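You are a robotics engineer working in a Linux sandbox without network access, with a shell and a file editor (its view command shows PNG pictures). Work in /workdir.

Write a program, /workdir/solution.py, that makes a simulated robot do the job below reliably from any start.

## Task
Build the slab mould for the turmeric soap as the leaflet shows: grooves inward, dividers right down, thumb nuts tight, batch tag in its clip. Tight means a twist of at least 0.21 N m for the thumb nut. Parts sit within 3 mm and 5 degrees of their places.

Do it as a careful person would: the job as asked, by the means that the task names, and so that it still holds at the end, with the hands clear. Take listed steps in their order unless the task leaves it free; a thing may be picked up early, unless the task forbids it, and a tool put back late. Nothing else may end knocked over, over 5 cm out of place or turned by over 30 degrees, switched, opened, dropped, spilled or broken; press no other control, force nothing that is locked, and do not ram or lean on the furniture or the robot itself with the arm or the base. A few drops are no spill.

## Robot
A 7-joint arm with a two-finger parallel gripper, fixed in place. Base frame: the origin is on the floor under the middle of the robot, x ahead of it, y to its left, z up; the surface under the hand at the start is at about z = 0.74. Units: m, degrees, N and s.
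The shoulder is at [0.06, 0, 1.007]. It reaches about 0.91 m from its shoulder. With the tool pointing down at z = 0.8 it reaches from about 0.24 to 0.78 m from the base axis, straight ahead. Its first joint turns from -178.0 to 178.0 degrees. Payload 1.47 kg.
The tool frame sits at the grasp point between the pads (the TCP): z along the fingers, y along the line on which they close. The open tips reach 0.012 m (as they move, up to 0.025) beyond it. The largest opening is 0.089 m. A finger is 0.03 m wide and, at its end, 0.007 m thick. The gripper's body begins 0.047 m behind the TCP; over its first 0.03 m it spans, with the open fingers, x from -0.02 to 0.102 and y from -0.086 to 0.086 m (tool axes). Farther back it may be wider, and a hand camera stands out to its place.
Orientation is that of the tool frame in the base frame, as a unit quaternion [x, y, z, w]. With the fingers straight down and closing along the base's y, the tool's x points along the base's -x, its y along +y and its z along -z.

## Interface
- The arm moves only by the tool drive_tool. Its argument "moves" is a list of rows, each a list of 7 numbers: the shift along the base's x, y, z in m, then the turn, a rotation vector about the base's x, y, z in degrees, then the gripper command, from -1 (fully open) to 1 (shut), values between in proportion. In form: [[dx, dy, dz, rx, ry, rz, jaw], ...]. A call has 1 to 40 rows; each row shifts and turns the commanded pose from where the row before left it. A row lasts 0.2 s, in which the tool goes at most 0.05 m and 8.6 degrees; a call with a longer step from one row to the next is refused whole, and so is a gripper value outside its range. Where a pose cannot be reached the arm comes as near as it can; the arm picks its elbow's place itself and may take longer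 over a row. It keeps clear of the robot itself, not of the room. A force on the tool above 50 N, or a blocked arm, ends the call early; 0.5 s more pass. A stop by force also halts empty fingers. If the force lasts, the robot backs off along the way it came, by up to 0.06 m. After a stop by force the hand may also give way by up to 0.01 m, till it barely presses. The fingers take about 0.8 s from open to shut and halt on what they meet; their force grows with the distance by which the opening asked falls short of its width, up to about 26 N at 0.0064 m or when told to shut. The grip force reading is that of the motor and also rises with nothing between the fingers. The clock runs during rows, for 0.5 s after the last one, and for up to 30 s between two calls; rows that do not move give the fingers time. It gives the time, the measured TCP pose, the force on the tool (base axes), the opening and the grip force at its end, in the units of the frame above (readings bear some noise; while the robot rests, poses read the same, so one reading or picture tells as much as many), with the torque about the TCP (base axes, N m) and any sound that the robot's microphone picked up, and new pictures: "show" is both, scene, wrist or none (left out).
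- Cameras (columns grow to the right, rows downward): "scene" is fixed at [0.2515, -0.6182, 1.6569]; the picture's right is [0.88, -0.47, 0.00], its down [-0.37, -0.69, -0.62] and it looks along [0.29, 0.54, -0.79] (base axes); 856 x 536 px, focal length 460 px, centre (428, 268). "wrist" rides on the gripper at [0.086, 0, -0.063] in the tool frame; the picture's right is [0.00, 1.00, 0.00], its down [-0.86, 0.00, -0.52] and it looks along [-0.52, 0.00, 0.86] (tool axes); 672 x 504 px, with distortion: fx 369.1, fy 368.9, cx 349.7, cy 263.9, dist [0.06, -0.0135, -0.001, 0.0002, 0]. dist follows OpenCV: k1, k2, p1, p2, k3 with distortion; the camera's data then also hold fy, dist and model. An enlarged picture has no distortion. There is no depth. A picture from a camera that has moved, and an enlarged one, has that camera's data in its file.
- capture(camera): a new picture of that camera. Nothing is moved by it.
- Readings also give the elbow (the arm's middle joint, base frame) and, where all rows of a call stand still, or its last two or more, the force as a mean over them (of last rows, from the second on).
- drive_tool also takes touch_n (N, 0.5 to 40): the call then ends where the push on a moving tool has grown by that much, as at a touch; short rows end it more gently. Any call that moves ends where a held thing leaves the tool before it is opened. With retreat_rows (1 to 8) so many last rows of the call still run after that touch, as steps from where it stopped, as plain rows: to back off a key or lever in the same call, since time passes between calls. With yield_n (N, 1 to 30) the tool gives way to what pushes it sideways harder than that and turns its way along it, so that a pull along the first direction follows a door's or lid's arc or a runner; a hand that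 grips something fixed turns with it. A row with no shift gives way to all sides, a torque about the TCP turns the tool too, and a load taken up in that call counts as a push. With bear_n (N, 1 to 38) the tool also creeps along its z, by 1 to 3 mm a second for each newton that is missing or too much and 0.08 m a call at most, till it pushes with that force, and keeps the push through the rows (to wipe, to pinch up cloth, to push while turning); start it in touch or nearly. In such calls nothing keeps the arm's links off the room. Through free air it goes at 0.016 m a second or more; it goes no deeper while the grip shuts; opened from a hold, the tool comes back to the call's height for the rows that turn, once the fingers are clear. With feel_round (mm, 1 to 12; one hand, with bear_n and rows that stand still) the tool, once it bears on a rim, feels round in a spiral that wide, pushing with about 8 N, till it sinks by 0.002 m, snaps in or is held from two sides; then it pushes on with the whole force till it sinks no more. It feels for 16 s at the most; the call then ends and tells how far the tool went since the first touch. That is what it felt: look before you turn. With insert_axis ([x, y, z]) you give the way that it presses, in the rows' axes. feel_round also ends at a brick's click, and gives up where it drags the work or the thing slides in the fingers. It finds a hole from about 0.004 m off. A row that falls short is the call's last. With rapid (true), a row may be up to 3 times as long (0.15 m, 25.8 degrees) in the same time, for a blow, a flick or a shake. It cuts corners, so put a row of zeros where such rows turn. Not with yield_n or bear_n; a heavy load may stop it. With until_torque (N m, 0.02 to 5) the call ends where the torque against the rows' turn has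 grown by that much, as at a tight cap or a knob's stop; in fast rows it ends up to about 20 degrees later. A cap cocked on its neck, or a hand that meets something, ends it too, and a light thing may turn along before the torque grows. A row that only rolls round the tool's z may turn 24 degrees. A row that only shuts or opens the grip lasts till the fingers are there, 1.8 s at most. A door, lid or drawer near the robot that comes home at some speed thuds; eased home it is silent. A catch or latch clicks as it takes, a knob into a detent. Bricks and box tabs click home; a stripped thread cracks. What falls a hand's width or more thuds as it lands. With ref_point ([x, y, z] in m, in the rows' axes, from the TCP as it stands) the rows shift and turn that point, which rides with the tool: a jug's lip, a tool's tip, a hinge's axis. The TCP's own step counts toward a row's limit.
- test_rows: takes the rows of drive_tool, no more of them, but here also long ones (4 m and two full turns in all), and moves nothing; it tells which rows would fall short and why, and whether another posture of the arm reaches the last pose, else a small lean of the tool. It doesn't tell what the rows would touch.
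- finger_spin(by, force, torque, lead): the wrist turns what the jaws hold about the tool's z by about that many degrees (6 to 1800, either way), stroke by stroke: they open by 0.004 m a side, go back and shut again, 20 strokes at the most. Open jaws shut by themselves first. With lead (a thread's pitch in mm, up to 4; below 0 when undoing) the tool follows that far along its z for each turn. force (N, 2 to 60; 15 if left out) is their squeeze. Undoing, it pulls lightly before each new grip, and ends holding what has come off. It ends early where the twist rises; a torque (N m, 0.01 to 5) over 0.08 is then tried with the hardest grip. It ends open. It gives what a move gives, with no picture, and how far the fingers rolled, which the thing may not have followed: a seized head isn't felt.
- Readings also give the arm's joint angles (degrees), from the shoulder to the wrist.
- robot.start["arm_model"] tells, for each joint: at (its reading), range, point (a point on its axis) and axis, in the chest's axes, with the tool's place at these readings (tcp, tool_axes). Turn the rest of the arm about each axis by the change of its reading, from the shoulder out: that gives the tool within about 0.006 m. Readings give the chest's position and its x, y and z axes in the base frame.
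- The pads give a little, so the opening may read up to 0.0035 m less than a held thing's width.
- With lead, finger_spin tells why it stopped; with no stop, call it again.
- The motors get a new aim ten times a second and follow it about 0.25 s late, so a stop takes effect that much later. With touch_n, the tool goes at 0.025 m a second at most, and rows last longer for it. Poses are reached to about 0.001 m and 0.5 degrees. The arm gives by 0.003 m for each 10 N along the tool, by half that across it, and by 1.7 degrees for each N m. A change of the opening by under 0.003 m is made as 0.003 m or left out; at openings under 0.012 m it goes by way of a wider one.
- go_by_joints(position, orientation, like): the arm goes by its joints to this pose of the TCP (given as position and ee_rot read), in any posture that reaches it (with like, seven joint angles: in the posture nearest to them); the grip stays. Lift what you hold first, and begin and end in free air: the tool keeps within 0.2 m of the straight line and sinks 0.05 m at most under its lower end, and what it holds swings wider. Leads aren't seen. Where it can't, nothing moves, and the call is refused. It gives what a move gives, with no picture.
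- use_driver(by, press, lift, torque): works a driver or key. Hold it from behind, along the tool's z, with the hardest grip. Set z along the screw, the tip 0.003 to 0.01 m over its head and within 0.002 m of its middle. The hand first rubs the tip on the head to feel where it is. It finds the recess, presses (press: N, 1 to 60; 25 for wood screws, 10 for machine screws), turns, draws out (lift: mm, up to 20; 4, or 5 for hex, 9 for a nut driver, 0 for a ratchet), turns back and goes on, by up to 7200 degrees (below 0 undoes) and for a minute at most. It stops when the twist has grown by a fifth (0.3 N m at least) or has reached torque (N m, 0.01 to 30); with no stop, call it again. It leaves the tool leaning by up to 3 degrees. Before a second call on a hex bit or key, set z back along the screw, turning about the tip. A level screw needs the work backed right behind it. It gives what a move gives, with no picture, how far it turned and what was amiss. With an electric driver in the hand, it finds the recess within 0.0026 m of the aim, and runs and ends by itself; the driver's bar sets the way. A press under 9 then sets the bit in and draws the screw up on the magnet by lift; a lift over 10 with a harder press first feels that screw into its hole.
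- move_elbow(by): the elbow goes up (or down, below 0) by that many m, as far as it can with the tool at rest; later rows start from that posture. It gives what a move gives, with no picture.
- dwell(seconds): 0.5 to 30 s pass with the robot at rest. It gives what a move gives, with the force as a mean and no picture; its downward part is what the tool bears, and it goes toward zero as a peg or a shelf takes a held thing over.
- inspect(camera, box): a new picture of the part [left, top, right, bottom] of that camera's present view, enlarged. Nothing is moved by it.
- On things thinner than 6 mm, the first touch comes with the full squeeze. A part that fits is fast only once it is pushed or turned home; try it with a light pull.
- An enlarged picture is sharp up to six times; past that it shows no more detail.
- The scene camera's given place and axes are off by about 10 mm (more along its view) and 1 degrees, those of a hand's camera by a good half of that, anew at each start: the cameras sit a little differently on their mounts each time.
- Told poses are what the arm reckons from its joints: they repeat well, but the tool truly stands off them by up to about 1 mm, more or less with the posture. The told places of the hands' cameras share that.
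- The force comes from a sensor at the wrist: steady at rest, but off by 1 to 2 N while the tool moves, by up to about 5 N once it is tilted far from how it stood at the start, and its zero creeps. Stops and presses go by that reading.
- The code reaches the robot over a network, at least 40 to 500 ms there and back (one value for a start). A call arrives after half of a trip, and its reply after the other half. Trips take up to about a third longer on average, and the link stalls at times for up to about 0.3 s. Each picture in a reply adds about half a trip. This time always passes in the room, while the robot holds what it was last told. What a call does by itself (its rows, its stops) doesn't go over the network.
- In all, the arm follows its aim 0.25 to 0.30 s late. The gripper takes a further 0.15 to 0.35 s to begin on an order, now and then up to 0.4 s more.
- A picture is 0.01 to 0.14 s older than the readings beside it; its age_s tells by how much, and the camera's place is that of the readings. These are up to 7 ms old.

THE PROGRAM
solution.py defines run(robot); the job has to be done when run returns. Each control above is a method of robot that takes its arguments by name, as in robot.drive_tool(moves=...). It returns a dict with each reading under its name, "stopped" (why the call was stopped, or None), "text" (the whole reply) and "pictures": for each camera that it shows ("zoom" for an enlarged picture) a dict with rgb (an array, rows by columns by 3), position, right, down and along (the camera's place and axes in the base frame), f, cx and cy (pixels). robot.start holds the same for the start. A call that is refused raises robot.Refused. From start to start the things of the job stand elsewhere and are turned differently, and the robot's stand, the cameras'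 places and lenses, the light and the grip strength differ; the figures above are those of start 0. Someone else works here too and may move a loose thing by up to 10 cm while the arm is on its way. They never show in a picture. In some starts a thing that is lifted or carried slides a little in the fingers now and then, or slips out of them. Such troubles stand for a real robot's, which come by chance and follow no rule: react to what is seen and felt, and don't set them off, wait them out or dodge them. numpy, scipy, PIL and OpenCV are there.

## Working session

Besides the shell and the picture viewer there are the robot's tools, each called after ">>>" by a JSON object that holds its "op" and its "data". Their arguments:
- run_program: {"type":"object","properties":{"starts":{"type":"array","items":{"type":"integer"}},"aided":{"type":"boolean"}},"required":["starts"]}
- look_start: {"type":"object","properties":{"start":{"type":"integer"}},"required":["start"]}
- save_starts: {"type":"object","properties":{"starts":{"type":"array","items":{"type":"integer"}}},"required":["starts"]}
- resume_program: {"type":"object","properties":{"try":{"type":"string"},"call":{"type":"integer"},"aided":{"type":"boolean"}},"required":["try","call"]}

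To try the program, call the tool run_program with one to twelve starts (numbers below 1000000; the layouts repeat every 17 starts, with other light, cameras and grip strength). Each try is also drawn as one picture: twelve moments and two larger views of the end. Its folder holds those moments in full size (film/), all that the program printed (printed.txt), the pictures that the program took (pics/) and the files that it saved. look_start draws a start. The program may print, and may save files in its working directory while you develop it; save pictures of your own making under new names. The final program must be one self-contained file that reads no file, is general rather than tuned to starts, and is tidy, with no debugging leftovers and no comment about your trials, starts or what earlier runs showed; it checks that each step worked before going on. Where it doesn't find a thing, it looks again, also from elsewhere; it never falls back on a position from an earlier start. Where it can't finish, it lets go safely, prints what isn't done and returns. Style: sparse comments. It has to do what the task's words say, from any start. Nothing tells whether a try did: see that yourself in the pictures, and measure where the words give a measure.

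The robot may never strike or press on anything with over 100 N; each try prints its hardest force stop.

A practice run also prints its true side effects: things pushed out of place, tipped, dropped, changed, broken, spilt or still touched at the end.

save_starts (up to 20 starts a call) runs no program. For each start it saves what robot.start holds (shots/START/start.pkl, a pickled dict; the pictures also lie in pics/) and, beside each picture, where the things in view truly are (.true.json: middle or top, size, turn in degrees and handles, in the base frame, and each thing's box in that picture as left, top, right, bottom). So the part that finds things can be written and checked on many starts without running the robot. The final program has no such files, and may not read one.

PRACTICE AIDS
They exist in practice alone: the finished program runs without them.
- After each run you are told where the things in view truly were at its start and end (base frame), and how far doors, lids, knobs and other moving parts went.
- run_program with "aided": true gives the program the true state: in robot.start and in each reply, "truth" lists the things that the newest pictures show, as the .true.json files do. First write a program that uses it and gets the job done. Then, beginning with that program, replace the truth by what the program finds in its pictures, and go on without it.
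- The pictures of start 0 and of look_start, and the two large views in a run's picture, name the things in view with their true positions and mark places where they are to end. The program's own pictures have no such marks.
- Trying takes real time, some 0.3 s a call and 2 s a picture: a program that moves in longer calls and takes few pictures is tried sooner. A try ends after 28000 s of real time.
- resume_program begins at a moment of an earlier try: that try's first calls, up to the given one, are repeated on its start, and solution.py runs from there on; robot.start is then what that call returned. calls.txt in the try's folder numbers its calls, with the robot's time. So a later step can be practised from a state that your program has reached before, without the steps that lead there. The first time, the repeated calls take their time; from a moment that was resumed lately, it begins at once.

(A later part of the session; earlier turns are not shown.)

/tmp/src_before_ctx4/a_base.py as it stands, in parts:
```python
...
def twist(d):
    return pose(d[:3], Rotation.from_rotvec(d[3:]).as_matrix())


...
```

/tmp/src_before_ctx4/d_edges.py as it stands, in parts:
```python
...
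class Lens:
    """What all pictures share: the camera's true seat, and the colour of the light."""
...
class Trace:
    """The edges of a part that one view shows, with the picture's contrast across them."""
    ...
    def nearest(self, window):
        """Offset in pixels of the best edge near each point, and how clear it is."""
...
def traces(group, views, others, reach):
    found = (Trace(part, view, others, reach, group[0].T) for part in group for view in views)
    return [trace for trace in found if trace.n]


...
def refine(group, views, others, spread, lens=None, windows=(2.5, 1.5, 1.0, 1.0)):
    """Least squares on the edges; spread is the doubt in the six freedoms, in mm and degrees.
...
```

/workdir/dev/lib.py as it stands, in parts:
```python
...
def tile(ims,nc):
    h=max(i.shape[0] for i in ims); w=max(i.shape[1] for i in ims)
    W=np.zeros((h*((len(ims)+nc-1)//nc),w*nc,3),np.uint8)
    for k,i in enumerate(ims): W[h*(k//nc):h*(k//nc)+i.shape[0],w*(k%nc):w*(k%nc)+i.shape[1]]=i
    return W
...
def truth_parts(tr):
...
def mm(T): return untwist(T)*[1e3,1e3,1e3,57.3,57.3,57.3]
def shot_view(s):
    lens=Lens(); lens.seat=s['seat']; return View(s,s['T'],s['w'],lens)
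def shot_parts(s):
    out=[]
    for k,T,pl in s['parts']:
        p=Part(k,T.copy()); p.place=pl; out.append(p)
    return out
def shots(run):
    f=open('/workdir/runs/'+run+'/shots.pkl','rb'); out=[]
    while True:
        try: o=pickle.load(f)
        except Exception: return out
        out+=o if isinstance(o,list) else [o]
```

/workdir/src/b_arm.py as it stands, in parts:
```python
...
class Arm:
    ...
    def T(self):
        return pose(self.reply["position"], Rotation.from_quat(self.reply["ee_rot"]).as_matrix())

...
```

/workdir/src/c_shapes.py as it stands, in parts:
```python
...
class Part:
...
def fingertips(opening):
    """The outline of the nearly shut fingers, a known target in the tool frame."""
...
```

```bash
cd /workdir && sed -n 271,520p src/h_build.py; cat dev/prelude.py dev/run_all.py dev/mk.sh dev/lib.py dev/ed.py
```

```text
            force, torque = arm.load - free
            log('   load %.1f %.2f' % (force, torque))  # dev
            if force < 2.5 and abs(torque) < 0.1 and self.height_left(goal, look=True) < entry - 0.003:
                return True
            if radius is None:
                return False
            turn = np.arange(1, 13) * np.pi / 6
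            eight = np.c_[np.sin(turn), np.sin(2 * turn), -turn / turn[-1] * 0.0012 / radius] * radius
            arm.drive([shifted(arm.aim, goal[:3, :3] @ step) for step in eight])
            arm.shift(-0.002 * EZ * (force < 6), step=0.001, rest=4)
            self.check_hold()

    def height_left(self, goal, look=False):
        """How far the held part is above its seat; after a look, its higher end."""
        if look:
            self.measure_hold(self.look())
        ends = self.held.shape.half * [[-1, 0, 0], [1, 0, 0]] * look
        left = (apply(self.arm.T @ inv(self.grip.G), ends) - apply(goal, ends))[:, 2].max()
        log('   left %.1f' % (left * 1e3))  # dev
        return left

    def interlock(self, goal):
        """Pecks round with the held cross divider until its slots and those of the long dividers take each other."""
        arm = self.arm
        self.creep(shifted(goal @ self.grip.G, (SLOT_THROAT + 0.006) * EZ), touch=6)
        free = arm.load
        for peck in range(14):
            spot = goal @ pose(rot(EZ, 2.4 * peck) @ EX * np.sqrt(peck) * [0.00055, 0.00035, 0]) @ self.grip.G
            arm.move(pose([*spot[:2, 3], arm.aim[2, 3]], spot[:3, :3]), rest=1)
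            stop = self.creep(shifted(spot, (SLOT_THROAT - 0.003) * EZ), touch=4, step=0.001)
            force, torque = arm.load - free
            log('   peck %.1f %.2f' % (force, torque), mm(inv(goal) @ arm.T @ inv(self.grip.G))[:3])  # dev
            if not stop and force < 2 and abs(torque) < 0.06:
                return True
            arm.shift((arm.T[2, 3] + 0.0012 - arm.aim[2, 3]) * EZ, rest=1)
            if peck % 4 == 2:
                arm.move(*[shifted(arm.aim, goal[:3, 0] * s) for s in (0.0028, -0.0028, 0)], step=0.001)
                self.measure_hold(self.look())
        return False

    def sink(self, goal):
        """Pushes the held part down to its seat, levelling and shaking it where it sticks."""
        arm, push = self.arm, 20 if self.held.kind == "batch tag" else 8
        for attempt in range(4):
            T = arm.T @ inv(self.grip.G)
            tilt = rotvec(goal[:3, :3] @ T[:3, :3].T) @ goal[:3, 1]
            if abs(tilt) > 0.7 * DEG:
                swing = pose(T[:3, 3], rot(goal[:3, 1], tilt)) @ pose(-T[:3, 3])
                arm.move(swing @ arm.aim, turn=DEG)
            self.creep(shifted(arm.aim, ((goal @ self.grip.G)[2, 3] - 0.012 - arm.aim[2, 3]) * EZ), touch=push)
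            if self.height_left(goal) < 0.0015 or self.height_left(goal, look=True) < 0.002:
                return True
            shakes = np.array([(0, 1), (0, -1), (0, 0), (1, 0), (-1, 0), (0, 0)]) * 0.0006 * (attempt + 2)
            arm.drive([shifted(arm.aim, goal[:3, :2] @ shake) for shake in np.repeat(shakes, 2, axis=0)])
        return self.height_left(goal) < min(0.02, ENTRY[self.held.kind] / 2)

    def onto_stud(self, goal):
        """Lowers the held nut until it rests on the start of the thread."""
        arm = self.arm
        if not self.lower(goal, (0.022, 0.015, 0.0), touch=6):
            return False
        if self.height_left(goal) > THREAD:
            arm.drive([arm.aim] * 3, bear_n=8, feel_round=3)
            log('   felt', arm.reply['text'][arm.reply['text'].rfind(']]') + 2:])  # dev
            arm.aim = arm.T
            self.check_hold()
        return self.height_left(goal) < THREAD or self.height_left(goal, look=True) < THREAD

    def spin(self, by):
        """Turns the nut between the fingers; tells whether its twist rose to the torque asked for."""
        arm = self.arm
        arm.reply = self.robot.finger_spin(by=by, lead=1.0, torque=TORQUE)
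        arm.aim, arm.jaw = arm.T, jaw_for(0.038)
        log('   spin', arm.reply['text'][arm.reply['text'].rfind(']]') + 2:].replace('\n', '; '), 'z %.1f' % (arm.T[2, 3] * 1e3))  # dev
        return "rose to the torque" in (arm.reply["stopped"] or "")

    def tighten(self, goal):
        """Runs the held nut down its stud until it is twice in a row found tight."""
        arm, tight = self.arm, 0
        arm.shift((arm.T[2, 3] - arm.aim[2, 3] - 0.001) * EZ)
        self.held = None
        seat = goal[2, 3] + 0.0085 - 0.012 + tip_reach(0.028)
        for _ in range(8):
            tight = tight + 1 if self.spin(90 if tight else 1800) else 0
            if tight == 2 or "nothing" in (arm.reply["stopped"] or ""):
                break
            self.creep(pose([*goal[:2, 3], seat], hand(heading(arm.aim[:3, 0]))), step=0.002)
        arm.grip(0.042)
        arm.shift(0.06 * EZ, step=0.015)
        arm.unwind()
        if tight < 2:
            self.lost_at = goal[:3, 3]
            raise Surprise("the nut did not come tight")

    def put_in(self, place):
        """Puts the held part into its place and returns its pose there; puts it back if it will not go in."""
        part, arm = self.held, self.arm
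        for attempt in range(5):
            goal = self.hover(place, 0.7 + min(attempt, 2))
            if not self.can_work(part, goal, [self.grip.G], self.grip.width + 0.004, ENTRY[part.kind]):  # dev
                log('   CANNOT WORK')  # dev
            if part.kind == "thumb nut" and self.onto_stud(goal):
                self.tighten(goal)
                return goal
            if part.kind != "thumb nut" and self.enter(goal) and (part.kind != "cross divider" or self.interlock(goal)) and self.sink(goal):
                self.release()
                return goal
            log('   BACK OUT')  # dev
            rise = (goal @ self.grip.G)[2, 3] + ENTRY[part.kind] + 0.03 - arm.aim[2, 3]
            if self.creep(shifted(arm.aim, max(rise, 0.02) * EZ), touch=20):
                self.release()
                raise Surprise(f"the {part.kind} is stuck")
        self.set_down(self.taken_at)
        raise Surprise(f"the {part.kind} does not go in")

    # ------------------------------------------------------------ checking

    def register(self, view, part):
        """Takes the arm's small errors out of a view, by all of the mould but this part."""
        known, before = [other for other in self.mould if other is not part], self.base.T
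        search(known, [view], self.parts, {0: 0.003, 1: 0.003})
        support, count = refine(known, [view], self.parts, [1.5, 1.5, 1, 0.2, 0.2, 0.3])
        log('   register %.2f %d' % (support, count), mm(inv(before) @ self.base.T))  # dev
        back = before @ inv(self.base.T)
        view.told = back @ view.told
        for other in known:
            other.T = back @ other.T

    def misfit(self, part, views):
        """The part as the views show it, or None if they show it in its place."""
        others = [other for other in self.parts if other is not part]
        trial, nut = Part(part.kind, part.T), part.kind == "thumb nut"
        if nut:
            search([trial], views, others, {5: np.pi / 8})
        trial.support, count = refine([trial], views, others, [1, 1, 2, 0.5, 0.5, 10 if nut else 0.5])
        log('   check %.2f %d' % (trial.support, count), mm(inv(self.base.T @ part.place) @ trial.T))  # dev
        if trial.support < 0.75:
            starts = [shifted(part.T, z * EZ) for z in (0, 0.008, 0.018, 0.03)] + [part.T @ tipped(part, a, 0) for a in (6, -6)]
            trial = best_fit(part.kind, [trial.T] + starts, views, others, 0.6)
            log('   recheck %.2f' % trial.support, mm(inv(self.base.T @ part.place) @ trial.T))  # dev
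        if trial.support > 0.55 and self.offset(trial, part.place) < FIT:
            part.T = shifted(trial.T, (part.p[2] - trial.p[2]) * EZ) if nut else part.T
            return None
        return trial

    def offset(self, part, place):
        """How far the ends of a part's top are beside or above where they belong."""
        marks = part.shape.half * [[-1, 0, 1], [1, 0, 1]] * [part.kind != "thumb nut", 1, 1]
        return norm(np.maximum(apply(part.T, marks) - apply(self.base.T @ place, marks), [-1, -1, 0]), axis=1).max()

    def confirm(self, part):
        """Checks from above and aslant that a part is in its place, and measures where all others now stand."""
        self.mould.append(part)
        top, views = apply(part.place, part.shape.half[2] * EZ), [self.overview()]
        for side in (1, -1) if part.kind == "batch tag" else (1 if top[0] >= 0 else -1,):
            views.append(self.peer(top + [-0.08 * side, 0.08, 0.2], top + [0.025 * side, -0.025, 0], 45 * side))
        for other in self.mould[2:-1]:
            refine([other], views[:1], self.parts, [1, 1, 0, 0, 0, 10 if "nut" in other.kind else 0.4])
        for view in views:
            self.register(view, part)
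        astray = self.misfit(part, views)
        if astray is None:
            refine([part], views, self.parts, [1, 1, 0, 0, 0, 10 if "nut" in part.kind else 0.4])
            return
        log('   NOT IN PLACE')  # dev
        self.mould.remove(part)
        if astray.support < 0.62:
            self.lost_at = part.p
            raise Surprise(f"the {part.kind} is not in its place")
        self.loose.append(astray)

    # ------------------------------------------------------------ the whole job

    def adopt(self, part):
        """Takes a loose part that has come to sit in a free place as put in; a nut there is tightened. Tells whether it sat so."""
        nut = part.kind == "thumb nut"
        place = min((place for _, place in self.placings(part.kind)), key=lambda place: apart(self.base.T @ place, part.T))
        goal = self.base.T @ place
        if nut and norm((part.p - goal[:3, 3])[:2]) < 0.004 and part.T[2, 2] > 0.97 and part.p[2] > goal[2, 3] - 0.004:
            choice = self.choose(part, top_grips(part), [(0, goal)], 0.02)
            if not choice:
                return False
            self.pick(part, choice[0], lift=0)
            self.lower(goal, (0.0,), touch=6)
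            self.tighten(goal)
        elif self.offset(part, place) < FIT and apart(goal, part.T) < 0.01:
            self.loose.remove(part)
        else:
            return False
        log('# adopted', part.kind)  # dev
        part.T, part.place = self.target(part.kind, place), place
        self.confirm(part)
        return True

    def is_in_the_way(self, part):
        """Whether a loose part lies on the mould, or on another loose part."""
        space = self.base.shape.hull[:1] * [1, 1, 0] + [[0, 0, 0], [0, 0, 0.1]]
        return gap(self.base.T, space, part.T, part.shape.hull) < 0 or any(
            other.p[2] < part.p[2] and gap(part.T, part.shape.hull, other.T, other.shape.hull) < 0.001 for other in self.loose)

    def add(self, kind):
        """Puts in one part of this kind, or gets one ready for it."""
        parts = [part for part in self.loose if part.kind == kind]
        if not parts:
            raise Surprise(f"no {kind} is in sight")
        if any(self.adopt(part) for part in parts):
            return
        for group in ([part for part in parts if self.is_in_the_way(part)], parts):
            plans = [(part, *plan) for part in group for plan in [self.plan(part)] if plan]
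            if plans:
                part, grip, place = max(plans, key=lambda plan: abs(plan[1].G[0, 2]) - norm(plan[0].p - self.base.p) / 10)
                log('#', kind, apply(inv(self.site), part.p) * 1e3, part.T[2, :3] * 100, 'cost %.2f' % grip.cost, 'G', mm(grip.G)[:3], 'z', grip.G[:3, 2] * 100, '%.0fs' % self.arm.reply['time_s'])  # dev
                self.pick(part, grip)
                part.T, part.place = self.put_in(place), place
                return self.confirm(part)
            if group: log('# rearrange', kind, [(apply(inv(self.site), part.p) * 1e3, part.T[2, :3] * 100) for part in group])  # dev
            if any(self.rearrange(part) for part in group):
                return
        raise Surprise(f"there is no way to take the {kind}")

    def build(self):
        self.begin()
        self.survey("long wall")
        for kind in PLACES:
            setbacks = 0
            for _ in range(len(PLACES[kind]) + 16):
                if not self.free_places(kind):
                    break
                try:
                    self.add(kind)
                except Surprise as surprise:
                    log('SURPRISE', surprise)  # dev
                    setbacks += 1
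                    if setbacks > 6:
                        raise Trouble(str(surprise)) from None
                    self.survey(kind)
            if self.free_places(kind):
                raise Trouble(f"a {kind} does not stay in its place")

    def stand_clear(self):
        """Sets down anything still held, and lifts the hand clear."""
        arm = self.arm
        if self.held:
            arm.move(pose([*arm.aim[:2, 3], TABLE], arm.aim[:3, :3]), step=0.005, touch_n=4)
            self.release()
        arm.move(self.raised(shifted(arm.aim, 0.03 * EZ)))


import pickle, traceback, time, sys
np.set_printoptions(precision=1, suppress=True, linewidth=170)
LOG = open('log.txt', 'w'); TRACE = open('trace.txt', 'w'); SHOTS = open('shots.pkl', 'wb'); COUNT = [0]; LIMIT = 2600
def log(*a): print(*a, file=LOG, flush=True); print(*a, file=TRACE, flush=True)
def mm(T): return untwist(T) * [1e3, 1e3, 1e3, 57.3, 57.3, 57.3]
class Spy:
    def __init__(self, robot): self.r = robot; self.start = robot.start; self.Refused = robot.Refused; self.n = 0
    def __getattr__(self, name):
        def call(**k):
            self.n += 1; r = getattr(self.r, name)(**k)
            if name != 'inspect':
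                f = sys._getframe(1); names = []
                while f and len(names) < 4: names.append(f.f_code.co_name); f = f.f_back
                z = Rotation.from_quat(r['ee_rot']).as_matrix()
                print('@%d %.0fs' % (self.n, r['time_s']), '<'.join(n for n in names if n not in ('drive', 'move')), np.array(r['position']) * 1e3, 'tilt', z[:2, 2] * 57.3, 'yaw %.1f' % (heading(z[:, 1]) * 57.3),
                      'F', np.array(r.get('mean force', r['wrist_force'])), 'M', np.array(r['ft_torque']) * 100, 'w %.1f' % (r['gripper_width'] * 1e3), (r['stopped'] or '')[:60], r.get('sound') or '', file=TRACE, flush=True)
            return r
        return call
def keep(job, reply):
    f = sys._getframe(2); name = f.f_code.co_name
    if name == 'peer': name = f.f_back.f_code.co_name
    pickle.dump(dict(reply['pictures']['zoom'], name=name, T=job.arm.T, w=job.arm.opening, truth=reply.get('truth'), seat=job.lens.seat, cast=job.lens.cast,
                     j=job.arm.reply['joint angles'], t=job.arm.reply['time_s'], held=job.held and (job.held.kind, job.grip.G),
                     parts=[(p.kind, p.T.copy(), p.place) for p in job.parts]), SHOTS); SHOTS.flush()
    log('   [%d %s %.0fs]' % (COUNT[0], name, job.arm.reply['time_s'])); COUNT[0] += 1
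    if job.arm.reply['time_s'] > LIMIT: raise RuntimeError('dev time limit')
def usage():
    import resource
    u = resource.getrusage(resource.RUSAGE_SELF); return 'cpu %.0fs mem %dMB' % (u.ru_utime + u.ru_stime, u.ru_maxrss // 1024)
def run(robot):
    job = Job(Spy(robot))
    try:
        job.build(); job.overview(); log('DONE %.0fs' % job.arm.reply['time_s'], usage())
    except Exception:
        log(traceback.format_exc().strip())
#!/bin/bash
cd /workdir && cat src/*.py dev/prelude.py dev/run_${1:-all}.py > solution.py && python -m py_compile solution.py && echo built
import sys, pickle, glob
sys.path.insert(0,'/workdir')
import numpy as np, cv2
VERB=[0]
def load(*names):
    g={'log':lambda *a: VERB[0] and print(*a),'mm':lambda T: g['untwist'](T)*[1e3,1e3,1e3,57.3,57.3,57.3]}
    fs=sorted(glob.glob('/workdir/src/*.py'))
    exec(compile(''.join(open(f).read() for f in fs),'allsrc','exec'),g)
    return g
globals().update(load())
np.set_printoptions(precision=2,suppress=True,linewidth=170)
def save(name,im): cv2.imwrite(name,np.ascontiguousarray(im[...,::-1]))
def tile(ims,nc):
    h=max(i.shape[0] for i in ims); w=max(i.shape[1] for i in ims)
    W=np.zeros((h*((len(ims)+nc-1)//nc),w*nc,3),np.uint8)
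    for k,i in enumerate(ims): W[h*(k//nc):h*(k//nc)+i.shape[0],w*(k%nc):w*(k%nc)+i.shape[1]]=i
    return W
KIND={'long mould wall':'long wall','short mould wall':'short wall','mould base':'base'}
def truth_parts(tr):
    out=[]
    for t in tr:
        k=KIND.get(t['name'],t['name'])
        if k not in SHAPES: continue
        c=np.array(t['centre'],float); yaw=t['yaw']*DEG
        if k=='base': c[2]=0.76
        if k=='clamp bar': yaw+=np.pi/2
        p=Part(k,pose(c,rot(EZ,yaw))); p.tilt=t.get('tilt',0); p.true=p.T.copy(); out.append(p)
    return out
def load_run(path):
    S=pickle.load(open(path+'/shots.pkl','rb')); lens=Lens()
    V={s['name']:View(s,s['T'],s['w'],lens) for s in S}
    parts=[]
    for s in S:
        for p in truth_parts(s['truth'] or []):
            if not any(q.kind==p.kind and np.linalg.norm(q.p-p.p)<0.005 for q in parts): parts.append(p)
    return V,parts,lens
def overlay(view,parts,others=None,scale=1,gain=1):
    im=cv2.resize(np.clip(view.rgb*gain,0,255).astype(np.uint8),None,fx=scale,fy=scale,interpolation=cv2.INTER_CUBIC)
    for p in parts:
        t=Trace(p,view,parts if others is None else others,3)
        if not t.n: continue
        o,c=t.nearest(1.0)
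        for uv,oo,cc in zip(t.uv,o,c):
            q=(uv+.5)*scale-.5
            cv2.circle(im,(int(round(q[0])),int(round(q[1]))),1 if scale>1 else 0,(0,255,0) if cc>.3 and abs(oo)<1 else (255,0,0),-1)
    return im
def mm(T): return untwist(T)*[1e3,1e3,1e3,57.3,57.3,57.3]
def shot_view(s):
    lens=Lens(); lens.seat=s['seat']; return View(s,s['T'],s['w'],lens)
def shot_parts(s):
    out=[]
    for k,T,pl in s['parts']:
        p=Part(k,T.copy()); p.place=pl; out.append(p)
    return out
def shots(run):
    f=open('/workdir/runs/'+run+'/shots.pkl','rb'); out=[]
    while True:
        try: o=pickle.load(f)
        except Exception: return out
        out+=o if isinstance(o,list) else [o]
def sub(path, old, new):
    path = '/workdir/src/' + path
    s = open(path).read(); assert s.count(old) == 1, (path, old, s.count(old)); open(path, 'w').write(s.replace(old, new))
def span(path, start, end, new):
    path = '/workdir/src/' + path
    s = open(path).read(); i = s.index(start); j = s.index(end, i) if end else len(s); open(path, 'w').write(s[:i] + new + s[j:])
```

```bash
cd /workdir && cat dev/t16.py dev/t11.py dev/t13.py dev/sum.py; ls runs | tail -30; ls runs/018* | head -30; df -h /workdir | tail -1; free -m
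```

```text
from lib import *
import os,re
from scipy.special import erfinv
for d in sorted(glob.glob('runs/01[5-8]*')):
    if not os.path.exists(d+'/shots.pkl'): continue
    S=shots(d[5:]); i=[k for k,s in enumerate(S) if s['name']=='overview'][0]
    s=S[i]; v=shot_view(s); base=shot_parts(s)[0]
    t=Trace(base,v,[],6); g=t.colours.mean(2); k=t.contrast.argmax(1); r=np.arange(t.n); k=np.clip(k,8,len(t.steps)-9)
    wide=norm(t.colours[r,k+10]-t.colours[r,k-7],axis=1); ratio=np.median(t.contrast[r,k]/wide)
    grey=v.rgb.mean(2); res=np.abs(v.rgb-cv2.GaussianBlur(v.rgb,(0,0),1.0)).mean(2); sm=cv2.GaussianBlur(grey,(0,0),2); flat=np.hypot(*np.gradient(sm))<0.6
    ns=[np.mean(res[flat&(sm>a)&(sm<b)]) for a,b in ((0,70),(70,140),(140,230))]
    L=open(d+'/log.txt').read()
    print(d[5:],'sharp %.2f sigma %.2f'%(ratio,0.75/(np.sqrt(2)*erfinv(min(ratio,.99)))),'noise',np.round(ns,1),'mean %.0f'%grey.mean(),re.search(r'cal \S+',L).group(0),re.search(r'^survey (.*)',L,re.M).group(1))
from lib import *
import time
CAL=pickle.load(open('dev/cal.pkl','rb')); VERB[0]=len(sys.argv)>1
WANT={"clamp bar":2,"cross divider":4,"long divider":2,"long wall":2,"short wall":2,"batch tag":1,"thumb nut":4}
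for st in [int(a) for a in sys.argv[1:]] or (17,19,20,21,24,26,28,32,14):
    V,parts,lens=load_run('runs/00%d_start%d'%(6 if st==14 else 7,st)); t0=time.time()
    hs=[V['h%d'%i] for i in range(3)]; lens.cast=colour_cast(hs)
    T=find_base(hs); lens.seat,B=CAL[st]; t1=time.time()
    for v in hs: v.masks=None
    mould=[Part('base',B),Part('clip',B)]
    F=find_parts([V[n] for n in 'l0 l1 l2 r0 r1 r2 c2 h0 h2'.split()],mould,WANT)
    print(st,'base',None if T is None else mm(inv(B)@T)[[0,1,5]],'found',len(F),'t %.0f %.0f'%(t1-t0,time.time()-t1),'min support %.2f'%min(f.support for f in F))
    for p in parts:
        if p.kind=='base': continue
        c=[f for f in F if f.kind==p.kind]; f=min(c,key=lambda f:norm(f.p-p.p)) if c else None
        if f is None or norm(f.p-p.p)>.0025 or p.tilt or ('wall' in p.kind and f.T[:3,0]@p.T[:3,0]<.99) or f.T[2,2]<.998:
            print('   ',p.kind,p.p*1e3,'tilt',p.tilt,*(() if f is None else ((f.p-p.p)*1e3,'tilt %.0f'%np.degrees(np.arccos(f.T[2,2])),'x.x %.2f'%(f.T[:3,0]@p.T[:3,0]),'%.2f'%f.support)))
from lib import *
S=pickle.load(open('runs/'+sys.argv[1]+'/shots.pkl','rb')); last=S[-1]; parts=shot_parts(last); lens=Lens(); lens.seat=last['seat']
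for i,s in enumerate(S[:-1]):
    v=View(s,s['T'],s['w'],lens); P=shot_parts(last); T0=P[0].T.copy()
    found=traces(P,[v],P,6); J=np.vstack([t.by_seat for t in found]); o,c=np.hstack([t.nearest(2.) for t in found]); J=J[:,3:]; w=c/(1+o**2)
    x=np.linalg.solve(J.T*w@J,J.T*w@o)
    print(i,s['name'],'age',s.get('age_s'),'rot resid deg',np.degrees(x),'rms',np.sqrt((w*o**2).sum()/w.sum()).round(2),np.sqrt((w*(o-J@x)**2).sum()/w.sum()).round(2),np.round(s['j']))
"""one line per run: outcome, troubles, true end errors"""
from lib import *
import re, os
def true_errors(tr):
    ps=truth_parts(tr); b=[p for p in ps if p.kind=='base']
    if not b: return 'no base'
    b=b[0]; out=[]
    if b.T[:2,1]@b.T[:2,3]<0: b.T=b.T@HALF_TURN
    worst=0; bad=[]
    for kind in PLACES:
        for pl in PLACES[kind]:
            c=[inv(b.T@pl)@p.T for p in ps if p.kind==kind]
            if not c or kind=='thumb nut': continue
            T=min(c,key=lambda T:norm(T[:3,3])); e=norm(T[:3,3])*1e3
            if e>2.5: bad.append('%s %s'%(kind,np.round(T[:3,3]*1e3)))
            else: worst=max(worst,e)
    return 'worst %.1f'%worst+(' BAD %d %s'%(len(bad),bad[:2]) if bad else '')
for d in sorted(sum((glob.glob('runs/'+a+'*') for a in sys.argv[1:]),[]),key=lambda d:(d[:8],int(d.split('start')[1]))):
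    if not os.path.exists(d+'/log.txt'): print(d,'no log'); continue
    L=open(d+'/log.txt').read(); ls=L.strip().split('\n')
    ev=[]; cur=''
    for l in ls:
        if l.startswith('# '):
            w=l.split(); cur=w[1][0]+w[2][0]
            if w[1] in('rearrange','adopted'): ev.append(w[1][:5]+':'+w[2][0]+w[3][0])
        for key,tag in (('BACK OUT','back'),('CANNOT','cannot'),('NOT IN PLACE','notin'),('travel short','short'),('DROPPED','DROP'),('refused','refused'),('recheck','recheck'),('felt','felt')):
            if key in l: ev.append(cur+':'+tag)
        if l.startswith('SURPRISE') and 'slipped' not in l: ev.append('['+l[9:]+']')
    ev2=[]
    for e in ev:
        if ev2 and ev2[-1][0]==e: ev2[-1][1]+=1
        else: ev2.append([e,1])
    sup=[float(x) for x in re.findall(r'  check (\S+)',L)]
    err=''
    if os.path.exists(d+'/shots.pkl'):
        S=shots(d[5:])
        if S and S[-1]['truth']: err=true_errors(S[-1]['truth'])
    s=int(d.split('start')[1])
    print(d[5:],'L%d'%(s%17),ls[-1][:70],'|',err,'| minchk %.2f |'%min(sup+[1]),' '.join(e+('x%d'%n if n>1 else '') for e,n in ev2)[:420])
012_start42
012_start46
012_start47
012_start52
012_start56
012_start59
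012_start63
012_start64
013_start70
014_start1
014_start8
015_start1
015_start8
016_start1
017_start1
017_start13
017_start4
017_start8
018_start102
018_start104
018_start105
018_start107
018_start109
018_start111
018_start112
018_start113
018_start114
018_start116
018_start118
018_start8
runs/018_start102:
calls.txt
film
film.png
log.txt
pics
printed.txt
shots.pkl
solution.py

runs/018_start104:
calls.txt
film
film.png
log.txt
pics
printed.txt
shots.pkl
solution.py

runs/018_start105:
log.txt
pics
printed.txt
solution.py

runs/018_start107:
calls.txt
film
film.png
/dev/vda        252G  6.9G   75G   9% /
               total        used        free      shared  buff/cache   available
Mem:            3984         331        1960          13        1922        3653
Swap:              0           0           0
```

```bash
cd /workdir && python dev/t16.py 2>&1 | cut -c1-220; python - <<'E'
import sys; sys.path.insert(0,'dev')
from lib import *
S=shots('018_start113'); print(len(S), S[0]['rgb'].shape, [s['name'] for s in S][:40])
E
```

```text
015_start1 sharp 0.80 sigma 0.59 noise [0.6 0.7 0.6] mean 144 cal 0.95 cb85 cb82 cd90 cd84 cd83 cd83 ld87 ld82 lw90 lw86 sw92 sw88 bt92 tn90 tn84 tn84 tn82 9
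015_start8 sharp 0.91 sigma 0.44 noise [1.1 1.2 1.1] mean 156 cal 0.89 cb81 cb80 cd88 cd86 cd82 cd81 ld82 ld77 lw86 lw86 sw85 sw83 bt78 tn91 tn89 tn82 tn82 9
017_start1 sharp 0.80 sigma 0.59 noise [0.6 0.7 0.6] mean 147 cal 0.94 cb89 cb87 cd91 cd91 cd90 cd90 ld88 ld86 lw91 lw86 sw93 sw89 bt91 tn92 tn89 tn89 tn87 9
017_start13 sharp 0.95 sigma 0.39 noise [1.2 1.2 1.1] mean 101 cal 0.95 cb87 cb84 cd92 cd89 cd87 cd85 ld87 ld85 lw90 lw87 sw92 sw92 bt86 tn90 tn87 tn83 tn82 9
017_start4 sharp 0.89 sigma 0.46 noise [0.6 0.7 0.7] mean 120 cal 0.93 cb85 cb84 cd88 cd85 cd84 cd83 ld86 ld86 lw85 sw91 sw87 bt84 tn90 tn89 tn82 tn81 lw88 9
017_start8 sharp 0.90 sigma 0.46 noise [1.1 1.2 1.1] mean 157 cal 0.86 cb91 cb87 cd93 cd93 cd92 cd90 ld90 ld89 lw94 lw92 sw91 bt82 tn93 tn92 tn92 tn89 sw91 9
018_start102 sharp 1.04 sigma 0.29 noise [0.9 0.9 0.9] mean 135 cal 0.95 cb94 cb90 cd93 cd92 cd91 cd90 ld91 ld90 lw95 lw94 sw94 sw94 bt93 tn93 tn92 tn92 tn91 9
018_start104 sharp 1.03 sigma 0.29 noise [1.3 1.3 1.2] mean 131 cal 0.94 cb93 cb92 cd95 cd94 cd94 cd93 ld92 ld91 lw95 lw93 sw95 sw93 bt92 tn94 tn92 tn70 tn70 9
018_start107 sharp 0.65 sigma 0.80 noise [0.8 0.8 0.8] mean 122 cal 0.93 cb85 cb74 cd87 cd87 cd87 cd87 ld84 ld81 lw90 sw92 sw92 bt84 tn86 tn85 tn84 tn83 lw90 9
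018_start109 sharp 0.78 sigma 0.61 noise [0.5 0.5 0.5] mean 120 cal 0.92 cb90 cb83 cd90 cd90 cd89 cd88 ld89 ld88 lw93 lw93 sw91 sw90 bt87 tn88 tn88 tn87 tn87 9
018_start111 sharp 1.00 sigma 0.29 noise [0.5 0.6 0.5] mean 122 cal 0.95 cb88 cb82 cd90 cd86 cd85 cd83 ld88 ld81 lw89 lw86 sw91 sw89 bt89 tn91 tn84 tn84 tn67 9
018_start113 sharp 0.55 sigma 0.99 noise [0.4 0.5 0.4] mean 139 cal 0.96 cb69 cd76 cd72 cd70 cd67 ld77 lw78 sw75 sw70 bt71 tn73 tn68 lw78 tn64 9
018_start114 sharp 0.97 sigma 0.35 noise [0.7 0.6 0.6] mean 118 cal 0.93 cb91 cb87 cd92 cd90 cd88 cd86 ld90 ld85 lw93 lw92 sw92 sw91 bt93 tn92 tn90 tn89 tn87 9
018_start116 sharp 0.75 sigma 0.65 noise [1.4 1.4 1.4] mean 150 cal 0.93 cb84 cb82 cd89 cd89 cd88 cd86 ld83 ld83 lw90 lw89 sw93 sw86 bt88 tn90 tn87 tn85 tn82 9
198 (506, 672, 3) ['search_base', 'search_base', 'search_base', 'begin', 'begin', 'begin', 'begin', 'begin', 'overview', 'survey', 'survey', 'survey', 'survey', 'survey', 'survey', 'survey', 'survey', 'survey', 'locate', 'pick', 'hover', 'height_left', 'overview', 'confirm', 'locate', 'pick', 'study', 'study', 'study', 'locate', 'overview', 'survey', 'survey', 'survey', 'survey', 'survey', 'survey', 'survey', 'survey', 'survey']
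```

```bash
cd /workdir && cat > dev/t17.py <<'E'
from lib import *
import time
WANT={"clamp bar":2,"cross divider":4,"long divider":2,"long wall":2,"short wall":2,"batch tag":1,"thumb nut":4}
def sharpen(rgb,s):
    # Wiener: remove a gaussian blur of s px
    if s<=0: return rgb.astype(np.float32)
    w=np.fft.fftfreq(32)*2*np.pi; H=np.exp(-0.5*(s*w)**2); G=H/(H*H+REG)*(1+REG)
    k=np.fft.fftshift(np.fft.ifft(G).real)[16-5:16+6]; k/=k.sum()
    return cv2.sepFilter2D(rgb,cv2.CV_32F,k,k)
for run in sys.argv[1:]:
    S=shots(run); idx=[i for i,s in enumerate(S) if s['name']=='survey'][:9]; nxt=S[idx[-1]+1]
    for s,REG in ((0,0),(0.6,0.02),(0.8,0.02),(0.9,0.02),(0.9,0.005),(1.0,0.02)):
        V=[shot_view(S[i]) for i in idx]
        for v in V: v.rgb=sharpen(v.rgb,s)
        P=shot_parts(nxt); out=[]
        for p in P[2:]:
            sup,n=refine([p],V,P,[2,2,2,3,2,2],windows=(1.5,1.0)); out.append('%s%s%.0f'%(p.kind[0],p.kind.split()[1][0],sup*100))
        print(run,s,REG,' '.join(out))
E
python dev/t17.py 018_start113 018_start107 018_start116
```

```text
018_start113 0 0 cb69 cd76 cd72 cd70 cd67 ld73 lw78 sw75 sw70 bt71 tn73 tn68 lw78 tn64
018_start113 0.6 0.02 cb71 cd77 cd73 cd72 cd70 ld74 lw80 sw76 sw71 bt74 tn74 tn69 lw81 tn66
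018_start113 0.8 0.02 cb73 cd78 cd75 cd74 cd73 ld75 lw81 sw77 sw72 bt75 tn74 tn69 lw81 tn67
018_start113 0.9 0.02 cb75 cd78 cd75 cd75 cd73 ld76 lw82 sw78 sw73 bt77 tn77 tn71 lw82 tn69
018_start113 0.9 0.005 cb76 cd79 cd77 cd77 cd76 ld76 lw81 sw78 sw74 bt77 tn74 tn72 lw82 tn70
018_start113 1.0 0.02 cb78 cd79 cd77 cd76 cd74 ld77 lw82 sw81 sw75 bt80 tn79 tn72 lw83 tn71
018_start107 0 0 cb85 cb76 cd88 cd87 cd87 cd87 ld84 ld81 lw90 sw92 sw91 bt84 tn86 tn85 tn84 tn83 lw90
018_start107 0.6 0.02 cb85 cb81 cd89 cd89 cd89 cd88 ld87 ld83 lw91 sw93 sw93 bt85 tn88 tn87 tn85 tn84 lw91
018_start107 0.8 0.02 cb86 cb82 cd91 cd89 cd91 cd88 ld88 ld84 lw92 sw93 sw94 bt86 tn89 tn87 tn85 tn86 lw91
018_start107 0.9 0.02 cb87 cb83 cd92 cd90 cd92 cd89 ld88 ld85 lw91 sw94 sw94 bt87 tn89 tn88 tn85 tn87 lw91
018_start107 0.9 0.005 cb86 cb85 cd92 cd90 cd93 cd89 ld89 ld85 lw92 sw94 sw94 bt88 tn90 tn87 tn86 tn87 lw91
018_start107 1.0 0.02 cb87 cb84 cd92 cd91 cd92 cd90 ld88 ld85 lw92 sw94 sw94 bt87 tn89 tn88 tn86 tn87 lw92
018_start116 0 0 cb84 cb82 cd88 cd89 cd88 cd86 ld83 ld83 lw90 lw90 sw93 sw86 bt88 tn90 tn87 tn85 tn82
018_start116 0.6 0.02 cb87 cb87 cd91 cd90 cd89 cd88 ld87 ld88 lw92 lw91 sw94 sw90 bt91 tn92 tn89 tn88 tn85
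018_start116 0.8 0.02 cb89 cb88 cd92 cd91 cd91 cd89 ld88 ld89 lw92 lw92 sw94 sw91 bt92 tn92 tn91 tn90 tn86
018_start116 0.9 0.02 cb89 cb89 cd92 cd91 cd91 cd90 ld89 ld89 lw92 lw92 sw94 sw91 bt92 tn93 tn91 tn90 tn88
018_start116 0.9 0.005 cb90 cb90 cd93 cd92 cd92 cd91 ld90 ld91 lw92 lw93 sw95 sw93 bt93 tn93 tn93 tn91 tn89
018_start116 1.0 0.02 cb89 cb89 cd92 cd91 cd92 cd91 ld89 ld89 lw92 lw92 sw95 sw92 bt92 tn92 tn91 tn90 tn89
```

```bash
cd /workdir && cat > dev/t18.py <<'E'
from lib import *
exec(open('dev/t17.py').read().split('for run in')[0].split('import time')[1])
REG=0.01
for run in sys.argv[1:]:
    S=shots(run); idx=[i for i,s in enumerate(S) if s['name']=='survey'][:9]; nxt=S[idx[-1]+1]
    V=[shot_view(S[i]) for i in idx]; P=shot_parts(nxt)
    tr=[]
    for i in idx: tr+=truth_parts(S[i]['truth'] or [])
    for p in P:
        c=[t for t in tr if t.kind==p.kind]
        if c: t=min(c,key=lambda t:norm(t.p-p.p)); print(p.kind,(p.p-t.p)*1e3,end='; ')
    print()
    for v,i in zip(V,idx):
        found=traces(P,[v],P,6); J=np.vstack([t.by_seat for t in found]); o,c=np.hstack([t.nearest(2.) for t in found]); J=J[:,3:]; w=c/(1+o**2)
        x=np.linalg.solve(J.T*w@J,J.T*w@o)
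        print(i,'age',S[i].get('age_s'),'rot resid deg',np.degrees(x),'rms',np.sqrt((w*o**2).sum()/w.sum()).round(2),np.sqrt((w*(o-J@x)**2).sum()/w.sum()).round(2),np.round(S[i]['j']))
E
python dev/t18.py 018_start113 018_start114; grep -m1 ^cal runs/018_start113/log.txt
```

```text
base [ 0.52 -0.75  0.96]; clamp bar [ 1.74 -1.27 -0.23]; cross divider [ 0.32 -0.96 -0.77]; cross divider [-0.37 -0.86 -1.28]; cross divider [-1.44 -1.52 -0.74]; cross divider [-1.15 -1.15 -0.3 ]; long divider [ 0.99 -0.46  0.61]; long wall [ 0.16 -0.62  0.03]; short wall [ 0.94 -1.28 -0.58]; short wall [ 0.83 -0.15 -0.7 ]; batch tag [ 0.89 -1.05  2.67]; thumb nut [  65.62 -138.3     8.63]; thumb nut [  -2.15 -105.6    -0.5 ]; long wall [-0.06 -0.89 -0.22]; thumb nut [-1.29 -3.01  0.15]; 
9 age 0.032 rot resid deg [ 0.   -0.03  0.05] rms 0.89 0.87 [ 14. -29.   2. 144. -11.  36.  21.]
10 age 0.021 rot resid deg [ 0.02 -0.    0.06] rms 0.5 0.47 [ 39. -13.   1. 136. -19.  23.  57.]
11 age 0.037 rot resid deg [-0.    0.11 -0.  ] rms 0.96 0.68 [ 58.   3.   5. 115. -34.  51.  80.]
12 age 0.025 rot resid deg [-0.08 -0.02  0.05] rms 0.52 0.44 [ 64.  36.   1.  65. -35.  73.  69.]
13 age 0.024 rot resid deg [-0.04 -0.06 -0.  ] rms 0.64 0.51 [ 47.  23.   2.  84. -25.  52.  59.]
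14 age 0.042 rot resid deg [-0.04 -0.01  0.07] rms 0.68 0.64 [-14. -31.  -0. 151. -14.  24. -10.]
15 age 0.046 rot resid deg [-0.    0.07  0.03] rms 0.97 0.86 [-41. -26.  -1. 145.  29.  43. -63.]
16 age 0.035 rot resid deg [ 0.03 -0.02  0.07] rms 0.59 0.54 [-41.   4.  -9. 111.  38.  55. -69.]
17 age 0.019 rot resid deg [ 0.02 -0.04 -0.01] rms 0.63 0.58 [-29.   1.   1. 115.  19.  38. -44.]
base [ 0.82 -0.1  -0.19]; clamp bar [ 1.56 -0.17 -0.25]; clamp bar [ 1.41 -0.1  -0.2 ]; cross divider [ 0.58 -0.19  0.18]; cross divider [ 1.31 -0.21  0.06]; cross divider [ 0.95 -0.21 -0.07]; cross divider [ 0.64 -0.27 -0.19]; long divider [0.93 0.02 0.02]; long divider [ 0.91 -0.19 -0.33]; long wall [ 0.71 -0.06 -0.18]; long wall [-0.11 -0.1  -0.75]; short wall [ 0.91 -0.07 -0.07]; short wall [ 1.24  0.01 -0.16]; batch tag [1.35 0.35 0.27]; thumb nut [  -0.5  -103.48    1.23]; thumb nut [ 45.31 -52.88   0.66]; thumb nut [ 1.18 -0.22 -0.04]; thumb nut [ 0.26 -0.52  0.01]; 
9 age 0.105 rot resid deg [ 0.   -0.02  0.16] rms 0.65 0.47 [ -6. -42.  14. 152.  12.  39.  -4.]
10 age 0.111 rot resid deg [0.02 0.   0.04] rms 0.38 0.35 [ 36. -27.   2. 148. -13.  22.  49.]
11 age 0.09 rot resid deg [-0.03  0.02  0.02] rms 0.41 0.35 [ 61. -10.   3. 130. -33.  50.  81.]
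12 age 0.087 rot resid deg [-0.03 -0.    0.03] rms 0.35 0.32 [ 62.  20.   5.  90. -38.  66.  75.]
13 age 0.094 rot resid deg [-0.01 -0.05  0.02] rms 0.46 0.36 [ 47.   9.   1. 104. -26.  46.  60.]
14 age 0.097 rot resid deg [ 0.   -0.02  0.05] rms 0.33 0.32 [-23. -34.   0. 154.   3.  24. -34.]
15 age 0.1 rot resid deg [-0.01  0.05  0.05] rms 0.59 0.44 [-52. -20.  -0. 140.  33.  48. -76.]
16 age 0.107 rot resid deg [ 0.02 -0.01  0.05] rms 0.33 0.3 [-52.   9.  -4. 104.  37.  61. -74.]
17 age 0.104 rot resid deg [ 0.02 -0.03  0.03] rms 0.37 0.32 [-39.   2.   4. 114.  24.  42. -54.]
cal 0.96 seat [-2.7  0.6 -6.3 -0.2 -0.3 -0.5] base [-6.7 -0.9  0.8 -0.1 -0.2  2.2]
```

```bash
cd /workdir && cat > dev/t18.py <<'E'
from lib import *
exec(open('dev/t17.py').read().split('for run in')[0].split('import time')[1])
REG=0.01
def sup2(p,V,P):
    tot=[];
    for t in traces([p],V,P,4):
        o,c=t.nearest(1.5); d=np.zeros(2)
        for sc in (1.5,1,0.8):
            w=c/(1+((o-t.normal@d)/sc)**2)**2; d=np.linalg.solve(t.normal.T*w@t.normal+3*np.eye(2),t.normal.T*w@o)
        tot.append(np.minimum(1,c/.3)*np.exp(-.5*(o-t.normal@d)**2))
    return np.mean(np.hstack(tot))
for run,s in (('018_start113',0),('018_start113',0.9),('018_start104',0),('018_start111',0)):
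    S=shots(run); idx=[i for i,s in enumerate(S) if s['name']=='survey'][:9]; nxt=S[idx[-1]+1]
    V=[shot_view(S[i]) for i in idx]; P=shot_parts(nxt)
    for v in V: v.rgb=sharpen(v.rgb,s)
    print(run,s,' '.join('%s%s%.0f/%.0f'%(p.kind[0],p.kind.split()[1][0],refine([p],V,P,[2,2,2,3,2,2],windows=(1.5,1.0))[0]*100,sup2(p,V,P)*100) for p in P[2:]))
    # calibration with sharpened pictures
    if run.endswith('113'):
        V=[shot_view(x) for x in S if x['name']=='begin']; lens=Lens(); lens.seat=S[9]['seat']
        for v in V: v.rgb=sharpen(v.rgb,s); v.lens=lens
        b=Part('base',P[0].T)
        for _ in range(2): print(refine([b],V,[],[5,5,3,.1,.1,2],lens),mm(lens.seat))
        V=[shot_view(S[i]) for i in idx]
        for v in V: v.rgb=sharpen(v.rgb,s); v.lens=lens
        for _ in range(2): o=' '.join('%s%s%.0f'%(p.kind[0],p.kind.split()[1][0],refine([p],V,P,[2,2,2,3,2,2])[0]*100) for p in P[2:])
        print(o)
E
python dev/t18.py
```

```text
018_start113 0 cb69/77 cd76/87 cd72/77 cd70/77 cd67/76 ld73/77 lw78/87 sw75/85 sw70/76 bt71/72 tn73/83 tn68/75 lw78/86 tn64/70
(np.float64(0.9595225673541413), 698) [-2.65  0.64 -6.34 -0.25 -0.32 -0.55]
(np.float64(0.9595789757527852), 698) [-2.65  0.64 -6.34 -0.25 -0.32 -0.55]
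cb69 cd76 cd72 cd70 cd67 ld73 lw78 sw75 sw70 bt71 tn73 tn68 lw78 tn64
018_start113 0.9 cb75/81 cd79/88 cd76/80 cd76/81 cd75/82 ld76/78 lw81/90 sw79/86 sw73/78 bt76/77 tn76/82 tn71/77 lw82/89 tn69/73
(np.float64(0.9612441969240184), 698) [-2.67  0.62 -6.36 -0.26 -0.32 -0.57]
(np.float64(0.9619616924973795), 698) [-2.67  0.62 -6.36 -0.26 -0.32 -0.57]
cb75 cd78 cd77 cd76 cd74 ld75 lw81 sw78 sw73 bt77 tn77 tn71 lw82 tn69
018_start104 0 cb93/94 cb92/92 cd95/95 cd94/94 cd94/94 cd93/93 ld92/92 ld91/92 lw95/96 lw93/96 sw95/95 sw93/93 bt91/92 tn94/94 tn92/92 tn70/69 tn70/68
018_start111 0 cb88/94 cb82/89 cd90/92 cd85/88 cd85/88 cd83/87 ld88/92 ld81/87 lw89/95 lw86/93 sw91/94 sw89/94 bt89/91 tn91/93 tn84/89 tn84/90 tn66/65
```

```bash
cd /workdir && cat > dev/t19.py <<'E'
from lib import *
def bundle(P,V,lens,use_f=False,per_view=False,tips=True):
    n=len(P); nv=len(V); N=6*n+7+6*nv
    doubt=np.r_[np.tile([2e-3]*3+[.03]*3,n),[.01]*3+[.02]*3,0.01*use_f,np.tile([7e-4]*3+[.002]*3,nv)*per_view]
    total=np.zeros(N)
    for window in (2.5,1.5,1.5,1,1):
        Js=[];os=[];cs=[];ids=[]
        for j,v in enumerate(V):
            for i,p in enumerate(P+[Part("fingers",v.tool,fingertips(v.opening))]*tips):
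                t=Trace(p,v,P if i<n else (),int(2*window+1))
                if not t.n: continue
                J=np.zeros((t.n,N))
                if i<n: J[:,6*i:6*i+6]=t.by_part; J[:,6*n+7+6*j:][:,:6]=t.by_seat
                J[:,6*n:6*n+6]=t.by_seat; J[:,6*n+6]=((t.uv-v.centre)*t.normal).sum(1)
                o,c=t.nearest(window); Js.append(J);os.append(o);cs.append(c);ids.append(np.full(t.n,i))
        J=np.vstack(Js)*doubt;o=np.hstack(os);c=np.hstack(cs);ids=np.hstack(ids);step=np.zeros(N)
        for sc in np.array([1,.7,.5,.5])*window+.3:
            w=c/(1+((o-J@step)/sc)**2)**2; step=np.linalg.solve(J.T*w@J+np.eye(N),J.T*w@o-total)
        total+=step; d=step*doubt
        for i,p in enumerate(P): p.T=p.T@twist(d[6*i:6*i+6])
        lens.seat=lens.seat@twist(d[6*n:6*n+6])
        for j,v in enumerate(V): v.f*=1+d[6*n+6]; v.told=v.told@twist(d[6*n+7+6*j:][:6])
        s=np.minimum(1,c/.3)*np.exp(-.5*(o-J@step)**2)
    print('  seat',mm(lens.seat),'f',np.round((total*doubt)[6*n+6]*100,2),' '.join('%s%.0f'%(p.kind[0]+p.kind.split()[-1][0],100*s[ids==i].mean()) for i,p in enumerate(P)),'tips %.2f'%(s[ids==n].mean() if tips else 0))
    if per_view: print((total*doubt)[6*n+7:].reshape(-1,6)*[1e3,1e3,1e3,57,57,57])
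for run in sys.argv[1:]:
  for k in (dict(),dict(tips=False),dict(use_f=True),dict(per_view=True)):
    S=shots(run); idx=[i for i,s in enumerate(S) if s['name']=='survey'][:9]; nxt=S[idx[-1]+1]
    V=[shot_view(S[i]) for i in range(3,idx[-1]+1)]; P=shot_parts(nxt); lens=Lens(); lens.seat=nxt['seat']
    for v in V: v.lens=lens
    print(run,k,mm(lens.seat)); bundle(P,V,lens,**k)
E
python dev/t19.py 018_start113 018_start111
```

```text
018_start113 {} [-2.65  0.64 -6.34 -0.25 -0.32 -0.55]
  seat [-1.97  0.6  -6.35 -0.23 -0.52 -0.03] f 0.0 bb88 cc79 cb85 cd87 cd85 cd84 cd84 ld72 lw85 sw87 sw83 bt81 tn82 tn79 lw86 tn78 tips 0.83
018_start113 {'tips': False} [-2.65  0.64 -6.34 -0.25 -0.32 -0.55]
  seat [-0.88  0.63 -6.33 -0.23 -0.69 -0.06] f 0.0 bb87 cc81 cb86 cd88 cd87 cd86 cd86 ld72 lw86 sw88 sw83 bt80 tn83 tn80 lw86 tn75 tips 0.00
018_start113 {'use_f': True} [-2.65  0.64 -6.34 -0.25 -0.32 -0.55]
  seat [-1.97  0.59 -6.53 -0.23 -0.52 -0.03] f 0.09 bb87 cc78 cb85 cd87 cd85 cd84 cd85 ld72 lw85 sw87 sw83 bt82 tn82 tn79 lw86 tn79 tips 0.83
018_start113 {'per_view': True} [-2.65  0.64 -6.34 -0.25 -0.32 -0.55]
  seat [-2.13  0.49 -6.7  -0.26 -0.55 -0.09] f 0.0 bb98 cc82 cb86 cd89 cd87 cd87 cd87 ld74 lw88 sw89 sw84 bt83 tn84 tn80 lw88 tn80 tips 0.70
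[[ 0.39  0.44  0.1  -0.08  0.08 -0.  ]
 [ 0.12  0.2   0.47 -0.05 -0.07 -0.  ]
 [ 0.16 -0.06  0.34 -0.04 -0.02  0.  ]
 [-0.    0.01  0.46  0.01  0.   -0.02]
 [ 0.11 -0.05  0.01  0.14  0.07  0.05]
 [ 0.37 -0.12  0.33 -0.04 -0.04  0.01]
 [ 0.04  0.1   0.6  -0.   -0.04  0.  ]
 [ 0.32  0.04  0.01  0.    0.06  0.02]
 [ 0.39  0.01 -0.2  -0.01  0.06  0.  ]
 [-0.05 -0.    0.47 -0.03  0.1  -0.01]
 [ 0.29  0.05  0.07 -0.02  0.06 -0.01]
 [ 0.06  0.02 -0.21  0.   -0.03  0.  ]
 [ 0.14  0.02 -0.48 -0.01 -0.05 -0.02]
 [-0.44 -0.25 -0.91  0.04 -0.01  0.01]
 [ 0.09  0.13 -0.36  0.08 -0.07 -0.  ]]
018_start111 {} [-3.37  6.   -3.16  0.04 -0.46  0.09]
  seat [-3.12  5.91 -3.32  0.02 -0.52  0.41] f 0.0 bb98 cc91 cb93 cb93 cd93 cd92 cd93 cd93 ld93 ld91 lw96 lw94 sw95 sw94 bt91 tn92 tn91 tn93 tn65 tips 0.85
018_start111 {'tips': False} [-3.37  6.   -3.16  0.04 -0.46  0.09]
  seat [-3.28  5.81 -3.41  0.   -0.5   0.41] f 0.0 bb98 cc92 cb93 cb93 cd93 cd92 cd93 cd93 ld93 ld91 lw95 lw94 sw95 sw94 bt90 tn92 tn90 tn93 tn65 tips 0.00
018_start111 {'use_f': True} [-3.37  6.   -3.16  0.04 -0.46  0.09]
  seat [-3.13  5.92 -2.67  0.02 -0.51  0.41] f -0.26 bb98 cc91 cb94 cb93 cd93 cd93 cd93 cd93 ld93 ld91 lw95 lw94 sw95 sw94 bt91 tn92 tn91 tn93 tn65 tips 0.86
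018_start111 {'per_view': True} [-3.37  6.   -3.16  0.04 -0.46  0.09]
  seat [-3.2   5.97 -2.84  0.02 -0.51  0.36] f 0.0 bb99 cc91 cb94 cb93 cd93 cd93 cd93 cd93 ld93 ld92 lw96 lw95 sw95 sw95 bt91 tn92 tn92 tn93 tn66 tips 0.81
[[ 0.11 -0.02 -0.15  0.01  0.01  0.02]
 [ 0.1   0.05 -0.05  0.01  0.    0.01]
 [-0.12 -0.05  0.11 -0.02  0.01  0.  ]
 [-0.41 -0.1  -0.07 -0.01  0.04  0.  ]
 [-0.21 -0.15 -0.17  0.06  0.    0.03]
 [-0.01 -0.21  0.12 -0.01  0.01  0.01]
 [-0.04  0.09 -0.13 -0.    0.02  0.01]
 [ 0.4  -0.08  0.05 -0.   -0.01 -0.01]
 [ 0.25  0.   -0.01  0.01  0.04  0.01]
 [ 0.24  0.21 -0.15 -0.01 -0.01  0.01]
 [-0.08  0.02  0.05  0.    0.02  0.03]
 [-0.44  0.03 -0.2   0.02  0.02  0.  ]
 [ 0.07 -0.07 -0.13 -0.01 -0.04 -0.02]
 [-0.03 -0.16 -0.22  0.01 -0.01  0.  ]
 [-0.03 -0.14 -0.03  0.03 -0.07  0.01]]
```

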